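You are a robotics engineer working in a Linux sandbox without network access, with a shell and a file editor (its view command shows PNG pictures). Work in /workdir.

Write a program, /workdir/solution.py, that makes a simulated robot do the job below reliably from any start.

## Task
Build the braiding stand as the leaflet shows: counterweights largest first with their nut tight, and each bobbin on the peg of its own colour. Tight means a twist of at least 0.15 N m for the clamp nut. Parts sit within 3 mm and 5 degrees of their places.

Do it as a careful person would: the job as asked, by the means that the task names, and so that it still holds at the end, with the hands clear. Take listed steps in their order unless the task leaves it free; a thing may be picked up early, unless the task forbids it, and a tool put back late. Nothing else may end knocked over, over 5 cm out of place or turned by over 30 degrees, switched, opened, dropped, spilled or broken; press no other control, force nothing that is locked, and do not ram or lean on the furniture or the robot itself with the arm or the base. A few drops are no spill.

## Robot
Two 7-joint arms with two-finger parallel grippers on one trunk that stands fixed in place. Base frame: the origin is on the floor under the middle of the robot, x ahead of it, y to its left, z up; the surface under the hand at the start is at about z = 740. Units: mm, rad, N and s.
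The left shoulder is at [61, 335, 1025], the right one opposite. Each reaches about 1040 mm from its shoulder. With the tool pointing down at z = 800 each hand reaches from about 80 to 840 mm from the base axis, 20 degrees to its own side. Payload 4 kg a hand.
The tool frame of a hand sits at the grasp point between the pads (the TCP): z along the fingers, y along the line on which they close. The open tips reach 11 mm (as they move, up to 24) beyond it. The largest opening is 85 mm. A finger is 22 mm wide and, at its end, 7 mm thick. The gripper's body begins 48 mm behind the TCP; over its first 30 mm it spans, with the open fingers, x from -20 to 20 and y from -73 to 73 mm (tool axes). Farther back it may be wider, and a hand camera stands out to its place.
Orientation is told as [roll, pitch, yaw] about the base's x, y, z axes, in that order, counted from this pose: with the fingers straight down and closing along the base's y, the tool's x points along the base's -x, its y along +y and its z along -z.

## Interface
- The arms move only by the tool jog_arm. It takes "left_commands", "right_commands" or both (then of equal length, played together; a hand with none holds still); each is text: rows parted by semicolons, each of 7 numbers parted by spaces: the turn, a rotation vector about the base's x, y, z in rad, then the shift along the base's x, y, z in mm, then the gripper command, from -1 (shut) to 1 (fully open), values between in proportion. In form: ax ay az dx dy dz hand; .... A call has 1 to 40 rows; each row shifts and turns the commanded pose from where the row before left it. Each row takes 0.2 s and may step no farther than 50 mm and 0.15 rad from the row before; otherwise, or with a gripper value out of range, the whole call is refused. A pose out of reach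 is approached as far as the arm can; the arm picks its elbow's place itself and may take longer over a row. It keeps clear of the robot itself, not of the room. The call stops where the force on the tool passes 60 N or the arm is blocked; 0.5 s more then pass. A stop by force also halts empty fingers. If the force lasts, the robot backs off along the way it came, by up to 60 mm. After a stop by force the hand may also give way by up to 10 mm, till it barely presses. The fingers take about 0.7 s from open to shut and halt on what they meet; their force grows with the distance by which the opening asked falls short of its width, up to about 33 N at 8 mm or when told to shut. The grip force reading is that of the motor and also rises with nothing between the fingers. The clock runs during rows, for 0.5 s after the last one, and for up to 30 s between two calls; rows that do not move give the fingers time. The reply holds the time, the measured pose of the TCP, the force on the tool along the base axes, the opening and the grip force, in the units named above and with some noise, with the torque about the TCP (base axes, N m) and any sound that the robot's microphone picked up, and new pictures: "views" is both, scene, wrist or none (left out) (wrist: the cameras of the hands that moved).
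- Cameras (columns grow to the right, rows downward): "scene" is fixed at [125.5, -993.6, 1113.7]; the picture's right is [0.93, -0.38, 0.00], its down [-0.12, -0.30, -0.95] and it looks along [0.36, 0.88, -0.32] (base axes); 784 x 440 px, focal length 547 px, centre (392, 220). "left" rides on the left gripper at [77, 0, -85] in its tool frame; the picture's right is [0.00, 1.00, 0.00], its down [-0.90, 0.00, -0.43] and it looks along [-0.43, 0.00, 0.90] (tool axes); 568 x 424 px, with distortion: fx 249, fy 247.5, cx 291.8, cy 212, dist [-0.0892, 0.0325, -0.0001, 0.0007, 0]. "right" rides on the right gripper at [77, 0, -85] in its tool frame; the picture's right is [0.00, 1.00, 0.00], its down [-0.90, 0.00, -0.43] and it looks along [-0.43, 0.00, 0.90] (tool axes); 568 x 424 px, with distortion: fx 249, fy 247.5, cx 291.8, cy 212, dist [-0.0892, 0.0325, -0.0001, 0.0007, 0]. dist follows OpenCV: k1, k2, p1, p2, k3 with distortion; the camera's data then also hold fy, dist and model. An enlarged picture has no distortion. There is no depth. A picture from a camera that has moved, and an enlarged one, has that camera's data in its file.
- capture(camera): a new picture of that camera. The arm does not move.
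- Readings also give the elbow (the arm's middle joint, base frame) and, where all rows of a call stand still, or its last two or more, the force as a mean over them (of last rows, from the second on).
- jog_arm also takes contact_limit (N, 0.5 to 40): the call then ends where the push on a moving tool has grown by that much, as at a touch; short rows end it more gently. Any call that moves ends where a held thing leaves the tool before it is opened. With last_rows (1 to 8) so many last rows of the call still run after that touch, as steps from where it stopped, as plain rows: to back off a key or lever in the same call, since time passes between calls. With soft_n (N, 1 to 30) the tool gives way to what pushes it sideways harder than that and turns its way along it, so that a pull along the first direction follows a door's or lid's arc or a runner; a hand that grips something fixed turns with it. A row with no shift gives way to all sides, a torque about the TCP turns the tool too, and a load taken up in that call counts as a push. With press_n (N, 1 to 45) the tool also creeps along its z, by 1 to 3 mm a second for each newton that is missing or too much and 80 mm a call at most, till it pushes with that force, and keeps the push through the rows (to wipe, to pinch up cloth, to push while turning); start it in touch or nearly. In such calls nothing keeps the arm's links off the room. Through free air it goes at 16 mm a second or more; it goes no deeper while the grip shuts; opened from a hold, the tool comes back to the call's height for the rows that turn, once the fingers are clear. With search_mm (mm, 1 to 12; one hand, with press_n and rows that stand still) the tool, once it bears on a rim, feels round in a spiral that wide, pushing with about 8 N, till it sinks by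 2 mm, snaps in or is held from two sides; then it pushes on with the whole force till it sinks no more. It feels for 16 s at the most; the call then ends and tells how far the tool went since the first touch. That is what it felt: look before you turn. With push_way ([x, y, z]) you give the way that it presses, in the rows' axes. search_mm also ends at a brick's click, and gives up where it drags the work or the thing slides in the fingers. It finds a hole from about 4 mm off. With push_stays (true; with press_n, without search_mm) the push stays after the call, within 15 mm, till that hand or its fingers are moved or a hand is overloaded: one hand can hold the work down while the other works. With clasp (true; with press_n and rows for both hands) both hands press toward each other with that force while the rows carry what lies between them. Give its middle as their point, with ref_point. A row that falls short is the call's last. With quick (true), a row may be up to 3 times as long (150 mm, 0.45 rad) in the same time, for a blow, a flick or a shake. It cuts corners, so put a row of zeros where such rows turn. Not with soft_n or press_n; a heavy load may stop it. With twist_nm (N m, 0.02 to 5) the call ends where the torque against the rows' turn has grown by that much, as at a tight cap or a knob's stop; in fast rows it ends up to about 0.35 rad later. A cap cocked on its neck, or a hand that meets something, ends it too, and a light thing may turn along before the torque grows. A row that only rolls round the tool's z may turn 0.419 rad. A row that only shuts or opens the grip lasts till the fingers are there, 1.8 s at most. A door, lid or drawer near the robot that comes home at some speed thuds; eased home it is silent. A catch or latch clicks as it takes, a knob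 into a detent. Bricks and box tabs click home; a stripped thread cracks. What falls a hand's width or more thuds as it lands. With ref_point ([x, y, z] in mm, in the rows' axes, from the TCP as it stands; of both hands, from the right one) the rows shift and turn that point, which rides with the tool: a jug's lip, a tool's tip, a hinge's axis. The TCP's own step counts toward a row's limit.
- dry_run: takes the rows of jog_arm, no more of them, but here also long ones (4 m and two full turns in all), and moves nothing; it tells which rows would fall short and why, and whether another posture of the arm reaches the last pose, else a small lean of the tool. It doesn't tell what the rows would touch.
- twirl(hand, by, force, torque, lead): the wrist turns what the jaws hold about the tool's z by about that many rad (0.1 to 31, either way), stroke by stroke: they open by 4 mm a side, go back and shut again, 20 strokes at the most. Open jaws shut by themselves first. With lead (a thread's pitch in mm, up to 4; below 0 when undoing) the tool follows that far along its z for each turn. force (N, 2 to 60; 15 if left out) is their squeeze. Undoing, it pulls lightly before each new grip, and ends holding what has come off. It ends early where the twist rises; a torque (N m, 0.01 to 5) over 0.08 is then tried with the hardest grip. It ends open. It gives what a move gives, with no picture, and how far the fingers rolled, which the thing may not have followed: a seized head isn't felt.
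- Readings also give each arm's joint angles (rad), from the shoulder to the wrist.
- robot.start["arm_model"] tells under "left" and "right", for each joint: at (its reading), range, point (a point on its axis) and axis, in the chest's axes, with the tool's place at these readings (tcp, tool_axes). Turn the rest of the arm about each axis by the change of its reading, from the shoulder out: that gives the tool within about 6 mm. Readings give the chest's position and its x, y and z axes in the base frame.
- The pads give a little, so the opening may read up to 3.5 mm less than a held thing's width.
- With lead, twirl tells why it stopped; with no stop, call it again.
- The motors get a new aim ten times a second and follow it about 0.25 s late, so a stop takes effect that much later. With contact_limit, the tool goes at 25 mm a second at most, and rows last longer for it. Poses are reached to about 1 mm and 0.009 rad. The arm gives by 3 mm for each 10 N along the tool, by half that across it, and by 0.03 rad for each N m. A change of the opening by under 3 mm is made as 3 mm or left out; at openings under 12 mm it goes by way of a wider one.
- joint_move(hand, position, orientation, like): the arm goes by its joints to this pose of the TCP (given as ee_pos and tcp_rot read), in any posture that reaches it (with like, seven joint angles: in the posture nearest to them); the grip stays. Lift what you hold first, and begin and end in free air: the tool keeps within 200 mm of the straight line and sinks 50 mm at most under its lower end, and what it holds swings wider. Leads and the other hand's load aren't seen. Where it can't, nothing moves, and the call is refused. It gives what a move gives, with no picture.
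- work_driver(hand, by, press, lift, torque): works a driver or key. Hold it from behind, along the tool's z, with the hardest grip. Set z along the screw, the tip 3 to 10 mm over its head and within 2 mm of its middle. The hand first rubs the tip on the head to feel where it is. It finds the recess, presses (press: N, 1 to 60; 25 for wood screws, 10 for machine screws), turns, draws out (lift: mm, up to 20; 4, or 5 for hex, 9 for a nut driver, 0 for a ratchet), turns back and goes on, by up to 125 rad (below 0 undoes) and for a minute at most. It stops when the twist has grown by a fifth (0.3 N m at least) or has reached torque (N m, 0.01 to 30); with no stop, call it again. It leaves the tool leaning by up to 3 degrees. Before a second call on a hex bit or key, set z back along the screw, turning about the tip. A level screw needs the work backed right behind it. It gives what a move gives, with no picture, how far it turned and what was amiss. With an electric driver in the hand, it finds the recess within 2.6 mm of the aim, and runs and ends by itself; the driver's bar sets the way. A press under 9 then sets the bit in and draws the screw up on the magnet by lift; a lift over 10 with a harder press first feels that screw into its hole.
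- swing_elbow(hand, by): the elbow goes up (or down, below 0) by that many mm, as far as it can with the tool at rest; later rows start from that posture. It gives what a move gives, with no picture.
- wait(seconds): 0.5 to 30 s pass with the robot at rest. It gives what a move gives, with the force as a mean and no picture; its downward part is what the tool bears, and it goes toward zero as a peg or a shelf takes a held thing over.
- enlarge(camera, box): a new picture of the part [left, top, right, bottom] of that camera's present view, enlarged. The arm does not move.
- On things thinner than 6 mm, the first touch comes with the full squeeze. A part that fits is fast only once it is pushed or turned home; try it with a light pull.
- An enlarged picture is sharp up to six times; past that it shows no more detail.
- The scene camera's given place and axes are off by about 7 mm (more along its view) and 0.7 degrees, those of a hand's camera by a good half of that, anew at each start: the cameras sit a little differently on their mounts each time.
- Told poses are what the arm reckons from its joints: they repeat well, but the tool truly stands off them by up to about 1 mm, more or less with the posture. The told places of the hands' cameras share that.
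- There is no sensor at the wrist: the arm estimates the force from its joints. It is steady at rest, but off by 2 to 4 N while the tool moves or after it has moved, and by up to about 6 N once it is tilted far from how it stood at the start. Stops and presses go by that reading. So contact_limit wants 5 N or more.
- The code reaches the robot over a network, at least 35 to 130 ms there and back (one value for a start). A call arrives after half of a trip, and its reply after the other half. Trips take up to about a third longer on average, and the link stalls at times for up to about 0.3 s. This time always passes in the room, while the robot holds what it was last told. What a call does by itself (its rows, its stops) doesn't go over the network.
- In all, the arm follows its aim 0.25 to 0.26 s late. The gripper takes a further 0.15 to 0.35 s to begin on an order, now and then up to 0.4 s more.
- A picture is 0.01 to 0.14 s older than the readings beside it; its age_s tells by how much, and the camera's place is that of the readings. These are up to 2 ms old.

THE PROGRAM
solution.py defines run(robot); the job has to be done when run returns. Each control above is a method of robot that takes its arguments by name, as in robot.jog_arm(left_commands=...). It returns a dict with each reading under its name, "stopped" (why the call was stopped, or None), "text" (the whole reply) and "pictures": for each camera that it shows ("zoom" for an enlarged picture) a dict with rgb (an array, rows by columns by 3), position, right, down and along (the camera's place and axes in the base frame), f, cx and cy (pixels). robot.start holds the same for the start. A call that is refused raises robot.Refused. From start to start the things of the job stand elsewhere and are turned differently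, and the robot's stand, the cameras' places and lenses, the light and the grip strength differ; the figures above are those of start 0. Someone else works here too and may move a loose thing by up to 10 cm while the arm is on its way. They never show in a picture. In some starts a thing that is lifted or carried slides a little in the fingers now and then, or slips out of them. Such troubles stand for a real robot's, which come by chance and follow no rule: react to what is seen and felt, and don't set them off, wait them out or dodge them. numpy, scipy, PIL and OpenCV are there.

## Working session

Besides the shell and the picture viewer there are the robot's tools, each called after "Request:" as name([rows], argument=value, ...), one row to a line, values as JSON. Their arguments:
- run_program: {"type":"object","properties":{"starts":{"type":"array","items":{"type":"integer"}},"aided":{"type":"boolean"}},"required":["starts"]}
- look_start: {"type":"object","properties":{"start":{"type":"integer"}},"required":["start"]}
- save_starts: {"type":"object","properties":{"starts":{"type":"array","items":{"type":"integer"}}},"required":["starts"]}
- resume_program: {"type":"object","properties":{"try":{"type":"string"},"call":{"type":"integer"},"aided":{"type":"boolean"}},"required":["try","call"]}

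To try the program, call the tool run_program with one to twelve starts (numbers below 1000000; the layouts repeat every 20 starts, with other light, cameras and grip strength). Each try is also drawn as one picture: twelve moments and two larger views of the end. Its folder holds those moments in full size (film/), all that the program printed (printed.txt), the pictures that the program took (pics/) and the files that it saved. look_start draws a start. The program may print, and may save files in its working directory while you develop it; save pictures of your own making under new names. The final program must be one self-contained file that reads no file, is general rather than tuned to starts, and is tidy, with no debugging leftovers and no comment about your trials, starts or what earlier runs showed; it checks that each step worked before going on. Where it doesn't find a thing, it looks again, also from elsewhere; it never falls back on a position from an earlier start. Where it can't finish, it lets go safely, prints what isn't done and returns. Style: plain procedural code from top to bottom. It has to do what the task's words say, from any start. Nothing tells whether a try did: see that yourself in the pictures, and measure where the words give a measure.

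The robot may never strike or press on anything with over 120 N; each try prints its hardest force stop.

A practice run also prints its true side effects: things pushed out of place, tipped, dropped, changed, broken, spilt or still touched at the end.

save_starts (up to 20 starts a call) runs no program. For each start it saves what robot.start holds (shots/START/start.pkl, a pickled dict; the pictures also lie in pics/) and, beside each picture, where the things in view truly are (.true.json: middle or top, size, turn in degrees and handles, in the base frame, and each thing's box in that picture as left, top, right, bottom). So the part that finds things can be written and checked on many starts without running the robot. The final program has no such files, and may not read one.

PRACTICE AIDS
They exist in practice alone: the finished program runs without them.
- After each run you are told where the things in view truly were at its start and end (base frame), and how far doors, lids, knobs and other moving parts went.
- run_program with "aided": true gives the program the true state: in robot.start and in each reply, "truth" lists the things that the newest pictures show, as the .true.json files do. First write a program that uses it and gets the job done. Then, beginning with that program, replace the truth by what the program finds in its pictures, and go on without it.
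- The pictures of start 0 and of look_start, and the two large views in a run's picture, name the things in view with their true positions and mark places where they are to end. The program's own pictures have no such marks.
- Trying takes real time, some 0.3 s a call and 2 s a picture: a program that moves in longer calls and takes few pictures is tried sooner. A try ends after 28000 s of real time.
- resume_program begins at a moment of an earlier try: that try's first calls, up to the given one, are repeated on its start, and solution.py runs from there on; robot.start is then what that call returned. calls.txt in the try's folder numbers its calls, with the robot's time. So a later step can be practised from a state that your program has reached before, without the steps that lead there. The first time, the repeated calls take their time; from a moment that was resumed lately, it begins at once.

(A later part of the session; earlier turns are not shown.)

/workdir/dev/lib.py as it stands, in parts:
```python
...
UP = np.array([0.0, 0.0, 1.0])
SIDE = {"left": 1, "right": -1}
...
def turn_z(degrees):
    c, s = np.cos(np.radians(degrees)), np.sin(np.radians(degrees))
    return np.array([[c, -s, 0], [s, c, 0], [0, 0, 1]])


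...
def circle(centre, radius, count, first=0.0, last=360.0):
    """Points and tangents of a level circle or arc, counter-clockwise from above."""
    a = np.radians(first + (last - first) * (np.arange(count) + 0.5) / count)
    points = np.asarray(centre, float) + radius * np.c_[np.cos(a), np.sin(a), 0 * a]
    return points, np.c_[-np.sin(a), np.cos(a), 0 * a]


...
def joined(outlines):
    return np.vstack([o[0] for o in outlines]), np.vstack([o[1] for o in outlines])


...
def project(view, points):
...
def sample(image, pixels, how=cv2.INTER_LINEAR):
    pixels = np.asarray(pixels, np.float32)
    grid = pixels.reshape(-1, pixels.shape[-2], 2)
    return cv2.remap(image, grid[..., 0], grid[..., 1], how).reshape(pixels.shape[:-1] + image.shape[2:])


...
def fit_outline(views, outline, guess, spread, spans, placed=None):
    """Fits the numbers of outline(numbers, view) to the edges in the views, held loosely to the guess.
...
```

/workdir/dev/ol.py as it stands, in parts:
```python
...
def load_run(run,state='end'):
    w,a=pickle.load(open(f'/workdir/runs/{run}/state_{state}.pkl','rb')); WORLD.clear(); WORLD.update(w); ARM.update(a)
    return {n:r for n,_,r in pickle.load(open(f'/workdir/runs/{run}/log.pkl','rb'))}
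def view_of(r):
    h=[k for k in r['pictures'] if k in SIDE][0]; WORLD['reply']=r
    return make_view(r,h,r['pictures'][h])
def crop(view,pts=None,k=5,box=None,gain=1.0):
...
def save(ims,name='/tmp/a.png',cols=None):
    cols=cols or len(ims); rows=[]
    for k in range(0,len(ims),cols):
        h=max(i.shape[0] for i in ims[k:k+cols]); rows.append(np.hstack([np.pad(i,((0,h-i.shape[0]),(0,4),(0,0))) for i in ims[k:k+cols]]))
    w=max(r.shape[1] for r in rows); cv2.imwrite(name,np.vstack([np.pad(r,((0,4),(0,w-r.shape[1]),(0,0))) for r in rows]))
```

```bash
cd /workdir; python3 - <<'E'
exec(open('dev/ol.py').read())
log=load_run('015_start5')
vs=[view_of(log[n]) for n in (343,345,347,359,362)]
def ol(p,v):
    x,y,yaw,R,r,h,dx,dy,dr=p
    c=np.array([x,y,740+h])
    return joined([circle(c,R,90),circle(c,r,40)]+[circle(c+turn_z(yaw)@[sx*dx,sy*dy,0],dr,14) for sx in(-1,1) for sy in (-1,1)])
p,e,s=fit_outline(vs,ol,[502,282,-91,75,21,18,33,42,4],[5,5,5,5,5,5,2,2,2],(10,7,5,3,2))
print(p,e,s)
save([crop(vs[k],ol(p,None)[0],k=2,box=(0,0,568,424))[::1,::1] for k in (2,4)],cols=1)
im=cv2.imread('/tmp/a.png'); cv2.imwrite('/tmp/a.png',cv2.resize(im,None,fx=.75,fy=.75,interpolation=cv2.INTER_AREA))
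E
```

```text
[499.66 280.85 -90.62  80.17  21.81  16.06  31.02  43.57   3.28] 0.5341614906832298 0.8655913978494624
```

View /tmp/a.png

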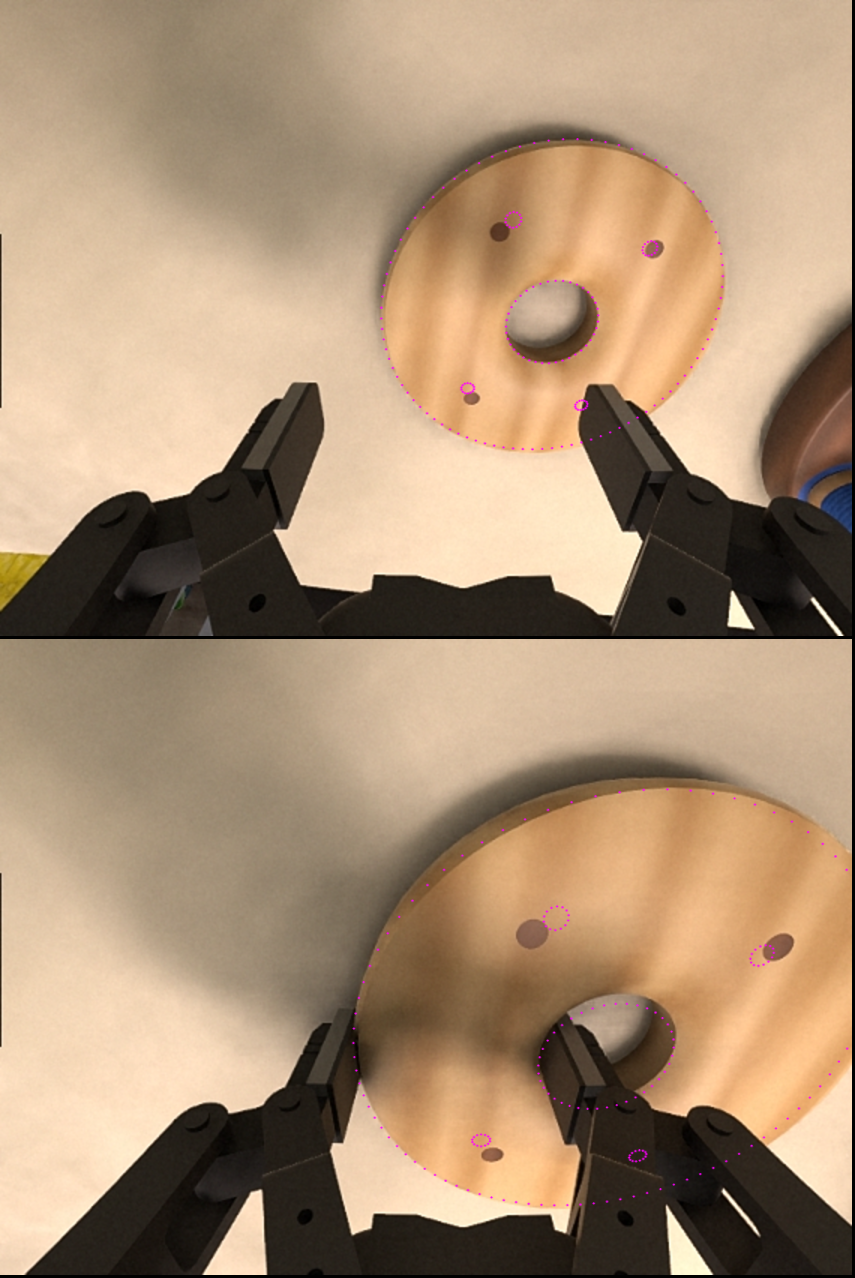

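```bash
cd /workdir; python3 - <<'E'
exec(open('dev/ol.py').read())
log=load_run('015_start5')
vs=[view_of(log[n]) for n in (343,345,347,359)]
def ol(p,v):
    x,y,yaw,R,r,h,dx,dy,dr=p
    c=np.array([x,y,740+h])
    return joined([circle(c,R,60),circle(c,r,40)]+[circle(c+turn_z(yaw)@[sx*dx,sy*dy,0],dr,14) for sx in(-1,1) for sy in (-1,1)])
best=[]
for yaw in (-1,-5,5,-90):
  for h in (14,18):
    p,e,s=fit_outline(vs,ol,[499.7,281,yaw,78,21,h,33,42,4],[5,5,5,5,5,5,4,4,2],(9,7,5,3,2))
    print(p,e,s); best.append((e,p))
p=max(best,key=lambda b:b[0])[1]
v=view_of(log[362])
p2,e,s=fit_outline([v],ol,p,[5,5,5,.01,.01,.01,.01,.01,.01],(12,9,7,5,3,2)); print(p2,e)
save([crop(vs[0],ol(p,None)[0],k=2),crop(vs[2],ol(p,None)[0],k=2),crop(v,ol(p2,None)[0],k=2,box=(200,60,568,424))])
E
```

```text
[499.57 280.85  -1.55  80.34  21.88  15.42  35.37  39.67   0.03] 0.6689655172413793 0.9294871794871795
[499.5  280.81  -1.86  80.4   21.9   15.26  33.88  43.99   4.79] 0.603448275862069 0.9294871794871795
[499.49 280.78  -6.8   80.46  21.91  15.12  33.63  39.17   4.15] 0.6103448275862069 0.9294871794871795
[499.53 280.83  -6.6   80.39  21.89  15.24  33.76  39.01   4.12] 0.6103448275862069 0.9294871794871795
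[499.48 280.8    4.34  80.43  21.9   15.23  34.93  39.83   4.48] 0.6068965517241379 0.9294871794871795
[499.49 280.8    4.33  80.42  21.9   15.24  34.93  39.84   4.5 ] 0.6068965517241379 0.9294871794871795
[499.51 280.77 -86.69  80.4   21.88  15.36  34.16  41.48   3.11] 0.6275862068965518 0.9294871794871795
[499.5  280.73 -85.58  77.83  21.53  20.86  33.14  42.01   3.86] 0.7547826086956522 0.9214743589743589
[502.37 280.27 -83.35  77.83  21.53  20.86  33.14  42.01   3.86] 0.43010752688172044
```

View /tmp/a.png

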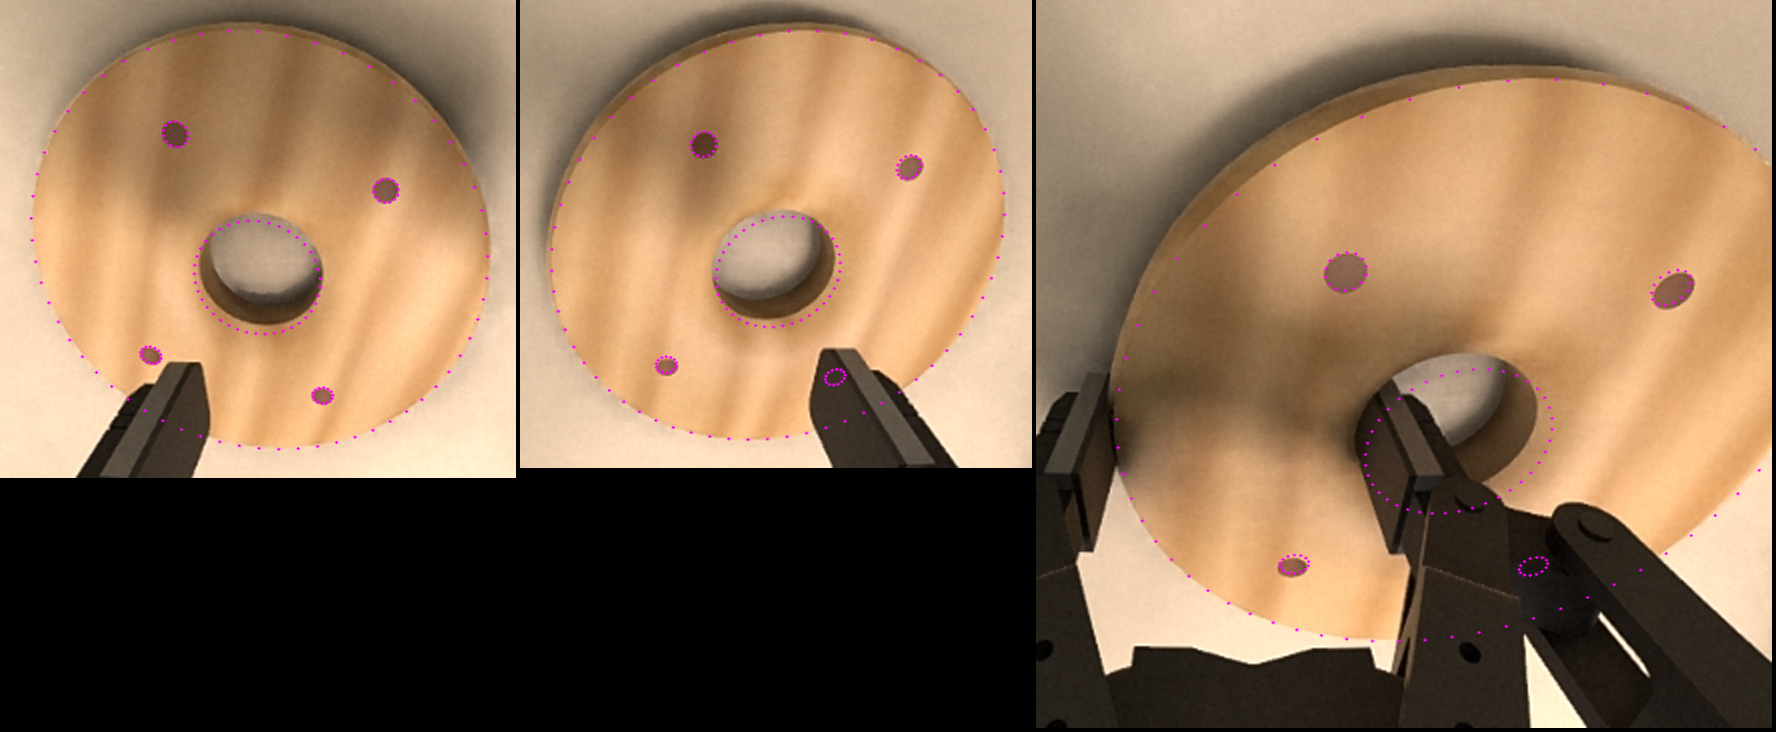

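```bash
cd /workdir; python3 - <<'E'
exec(open('dev/ol.py').read())
log=load_run('015_start5')
c0=np.array([499.5,280.7,755])
vs=[]
for n,r in log.items():
    if n<=359 and any(h in r['pictures'] for h in SIDE):
        v=view_of(r); px=project(v,circle(c0,80,12)[0])
        if sample(v['free'],px[None]).mean()>0.6 and np.linalg.norm(v['origin']-c0)<400: vs.append(v); print(n,end=' ')
def mk(which):
    def ol(p,v):
        x,y,yaw,R,H,r,h,hd,dr,r2=p
        c=np.array([x,y,740.])
        parts={'R':[circle(c+H*UP,R,60)],'r':[circle(c+h*UP,r,40)],'d':[circle(c+turn_z(yaw)@[sx*33,sy*42,hd],dr,14) for sx in(-1,1) for sy in (-1,1)]}
        return joined(sum([parts[w] for w in which],[]))
    return ol
p=[499.5,280.7,-85.6,78,20,21.8,15.3,21,3.9,0]
for w in ('rd','Rrd'):
    p,e,s=fit_outline(vs,mk(w),p,[5,5,5,5,5,5,5,5,2,1],(3,2.5,2)); print(p,e)
v=view_of(log[362])
p2,e,s=fit_outline([v],mk('Rrd'),[502.4,280.3,-83.4,*p[3:]],[5,5,5]+[.01]*7,(7,5,3,2)); print(p2,e)
vs.sort(key=lambda v:(v['origin'][2]-755)/np.linalg.norm(v['origin']-c0))
save([crop(vs[0],mk('Rrd')(p,None)[0],k=4),crop(vs[1],mk('Rrd')(p,None)[0],k=4),crop(v,mk('Rrd')(p2,None)[0],k=2,box=(200,60,568,424))])
E
```

```text
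79 310 343 347 351 355 359 [499.78 280.98 -85.56  78.    20.    21.9   15.16  22.4    3.88   0.  ] 0.9771528998242531
[499.79 280.96 -85.56  77.78  20.67  21.89  15.16  22.4    3.88   0.  ] 0.9414951245937161
[502.43 281.05 -83.58  77.78  20.67  21.89  15.16  22.39   3.88   0.  ] 0.967741935483871
```

View /tmp/a.png

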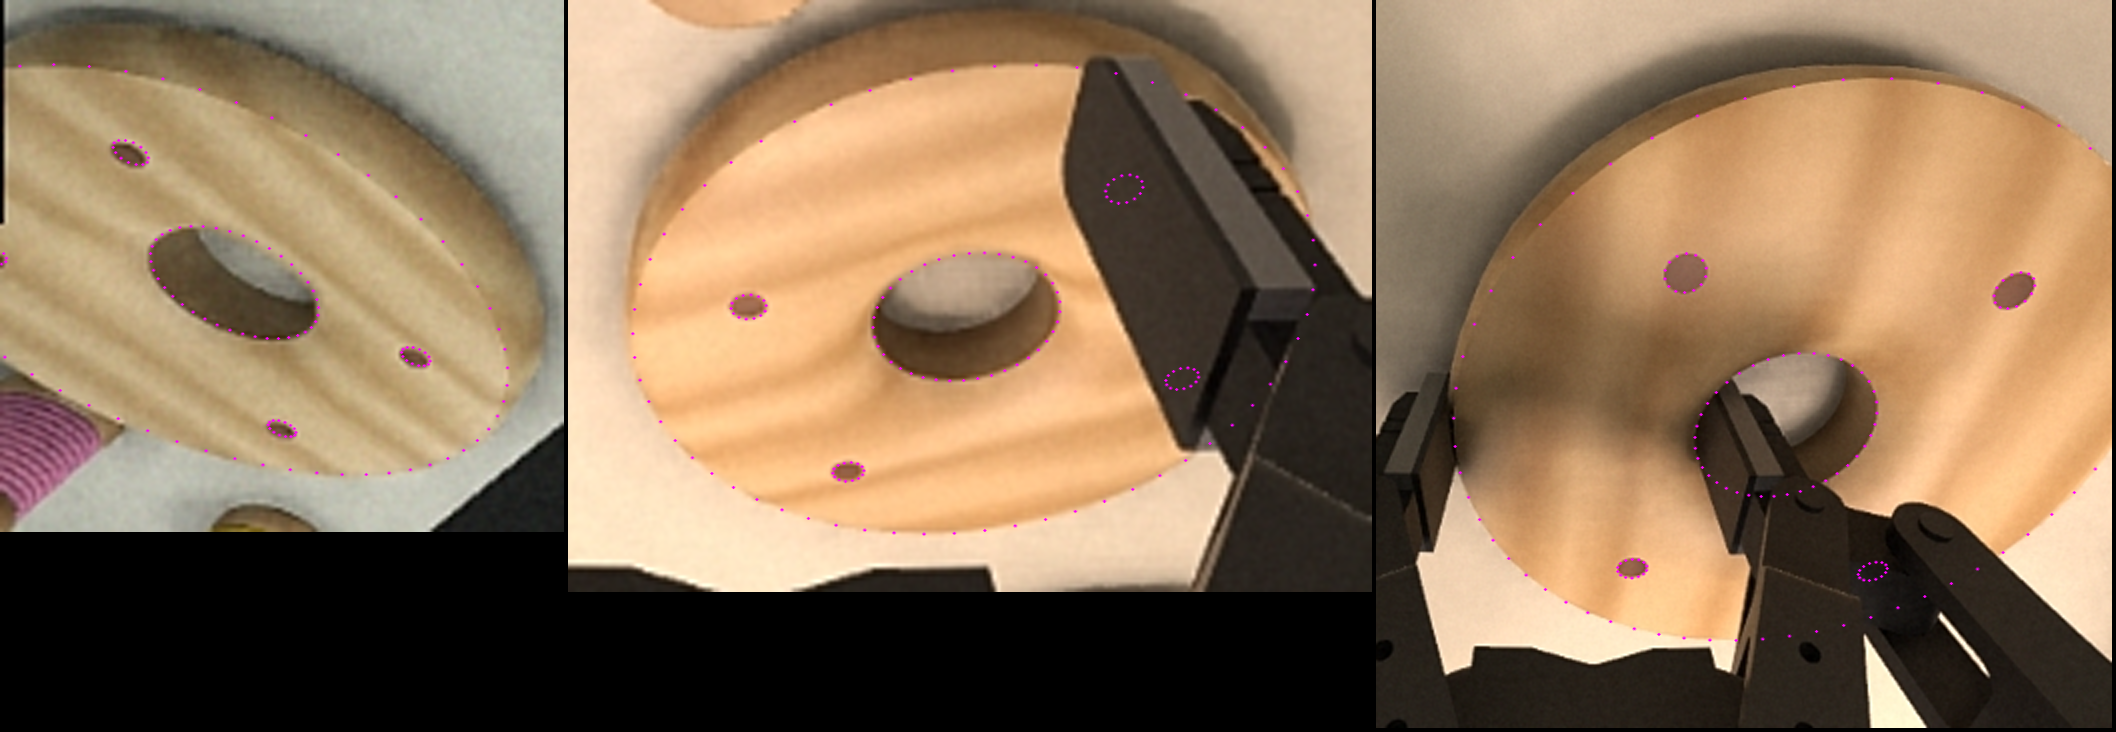

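```bash
cd /workdir/runs; for r in 015_start4 015_start5 015_start10 013_start5; do echo $r; awk '/STEP nut/,/STEP leg 1/' $r/dev.txt | grep "lowered\|twirl\|text\|search" | cut -c1-230 | sed "s/{.*}//; s/ q \[.*\]//"; done; for r in 015_start4 015_start5 015_start10; do grep "lowered\|STEP" $r/dev.txt | sed 's/.*STEP //; s/.*left //' | tr '\n' ' '; echo; done; grep -h "WOULD\|swing" 015*/dev.txt | cut -c1-200; cat 015_start5/printed.txt; grep -A16 "STEP large w" 015_start10/dev.txt | cut -c1-170
```

```text
015_start4
[100 t222] lowered, left 10.1
[101 t222]     twirl r 1  [498.  -55.2 831.9] F [-1.2  2.2 -0.7] gap 38.8 
[101 t222]       text: fingers rolled: 15.184 | strokes: 6
[102 t285]     twirl r 1  [497.9 -55.  831.7] F [ 0.2 -0.1  1.1] gap 38.4 
[102 t285]       text: fingers rolled: 15.708 | strokes: 6
[103 t359]     twirl r 1  [497.8 -55.2 831.5] F [-1.2  0.4  0.6] gap 38.4 the twist at the wrist rose to the torque asked 
[103 t359]       text: fingers rolled: 6.964 | strokes: 5
015_start5
[99 t234] lowered, left 10.0
[100 t234]     twirl r 1  [482.6  -3.4 832.7] F [-1.1  0.9 -0.4] gap 38.8 
[100 t234]       text: fingers rolled: 14.137 | strokes: 6
[101 t296]     twirl r 1  [482.6  -2.9 830.6] F [-0.7  0.9 -0.2] gap 38.5 
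[101 t296]       text: fingers rolled: 15.708 | strokes: 6
[102 t369]     twirl r 1  [483.   -3.3 829.2] F [-1.4  1.  -0.7] gap 38.5 the twist at the wrist rose to the torque asked 
[102 t369]       text: fingers rolled: 7.871 | strokes: 5
015_start10
[99 t214] lowered, left 10.0
[100 t214]     twirl r 1  [679.2 -16.1 831.6] F [-0.1 -0.6  0.4] gap 38.6 
[100 t214]       text: fingers rolled: 14.137 | strokes: 6
[101 t275]     twirl r 1  [678.7 -16.4 829.3] F [ 0.1 -0.1  2. ] gap 38.6 
[101 t275]       text: fingers rolled: 12.566 | strokes: 5
[102 t335]     twirl r 1  [679.3 -16.4 828.5] F [-0.1  0.4  1.6] gap 38.2 the twist at the wrist rose to the torque asked 
[102 t335]       text: fingers rolled: 10.996 | strokes: 6
013_start5
[101 t225] lowered, left 9.7
[102 t225]     twirl r 1  [483.2  -3.3 831.8] F [-0.9  0.7  0. ] gap 38.5 
[102 t225]       text: fingers rolled: 13.963 | strokes: 5
[103 t286]     twirl r 1  [482.9  -3.1 830.4] F [-1.5  0.9 -0.8] gap 38.5 
[103 t286]       text: fingers rolled: 12.566 | strokes: 5
[104 t345]     twirl r 1  [483.2  -2.9 827.7] F [-2.   0.3 -0.5] gap 38.5 the twist at the wrist rose to the torque asked f
[104 t345]       text: fingers rolled: 11.449 | strokes: 6
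largest weight 37.0 3.4 large weight 28.7 4.1 small weight 4.6 smallest weight 4.1 nut 10.1 leg 1 4.2 leg 2 4.2 leg 3 4.2 leg 4 4.0 rail 1 3.4 rail 2 2.9 purple bobbin 4.0 yellow bobbin 3.9 teal bobbin 3.8 red bobbin 3.8 orange bobbin 3.5 blue bobbin 3.5 pink bobbin 4.1 green bobbin 
largest weight 4.0 large weight 3.5 small weight 19.6 4.4 smallest weight 10.9 4.6 nut 10.0 leg 1 4.1 leg 2 4.2 leg 3 18.1 18.2 4.4 leg 4 18.4 18.5 4.3 rail 1 3.2 rail 2 3.4 purple bobbin 3.8 yellow bobbin 3.9 teal bobbin 3.8 red bobbin 3.7 orange bobbin 3.9 blue bobbin 4.0 pink bobbin 3.6 green bobbin 3.7 top 
largest weight 4.3 large weight 3.8 small weight 4.2 smallest weight 3.8 nut 10.0 leg 1 4.1 leg 2 4.3 leg 3 4.1 leg 4 18.0 18.2 4.3 rail 1 3.3 rail 2 3.0 purple bobbin 4.2 yellow bobbin 4.4 teal bobbin 
EXC Trouble('the fingers shut to 60.5 mm on the top')
left: ['top'] calls 362 cpu 128
[38 t118] ==== STEP large weight
[38 t118] plan large weight right (0, 1.2, 0, 0, 0) [ 466.  -190.   763.3  160.     0. ] [679.  -16.6 796.2 156.    0. ] cost 12  cpu 0.6
[38 t118] route 3 [868.7 868.7 828.3] cpu 0.1
[40 t118]     jog_arm r 12  [ 465.4 -189.5  829.1] F [-0.4  0.1  1.8] gap 85.0 q [ 0.3  0.6 -0.1  1.9  0.1  0.7 -0.8] 
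[40 t122] fit large weight foot [ 466.7 -188.8  740. ] d [-0.9  0.5  0. ] rot [ 0. -0. -0.] edge 0.89 cpu 0.0
[41 t122]     jog_arm r 4  [ 466.8 -189.4  778.5] F [0.5 0.1 1. ] gap 58.5 q [ 0.3  0.7 -0.1  1.9  0.1  0.6 -0.8] 
[42 t124]     jog_arm r 4 {'contact_limit': 10} [ 467.2 -188.2  763.9] F [0.2 0.1 1.8] gap 58.5 q [ 0.3  0.7 -0.1  1.9  0.1  0.5 -0.8] 
[43 t126]     jog_arm r 1  [ 467.2 -188.1  763.7] F [-0.1 -0.5  1.3] gap 42.5 q [ 0.3  0.7 -0.1  1.9  0.1  0.5 -0.8] 
[43 t128] fit large weight foot [ 467.3 -188.2  740. ] d [-0.4  0.1  0. ] rot [0.  0.  0.8] edge 0.90 cpu 0.2
[43 t128] fit large weight foot [ 467.7 -188.4  740.5] d [-0.4  0.   0.5] rot [ 0.   0.9 -0. ] edge 0.92 cpu 0.1
[44 t128]     jog_arm r 3  [ 466.1 -189.2  782.9] F [-0.1  0.3 -1.1] gap 42.5 q [ 0.3  0.7 -0.1  1.9  0.1  0.6 -0.8] 
[45 t129]     jog_arm r 1  [ 466.8 -189.4  829.2] F [-0.5  0.3 -0.1] gap 42.5 q [ 0.2  0.6 -0.1  1.9  0.1  0.7 -0.8] 
[45 t130] route 3 [874.1 874.1 849.1] cpu 0.1
[47 t130]     jog_arm r 12  [679.3 -15.7 848.4] F [-0.5 -0.6  0.1] gap 42.5 q [ 0.4  1.1 -0.1  0.6  0.1  1.4 -0.9] 
[47 t133] fit large weight foot [679.5 -15.7 822. ] d [ 0.4 -0.1 -3.2] rot [ 0.  -5.1  0.1] edge 0.76 cpu 0.1
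[47 t133] fit large weight foot [679.4 -15.7 820.9] d [ 0.4 -0.  -4.3] rot [-0.  -1.1 -0. ] edge 0.82 cpu 0.2
[47 t133] held True SLID [-0.4 -0.   4.3]
```

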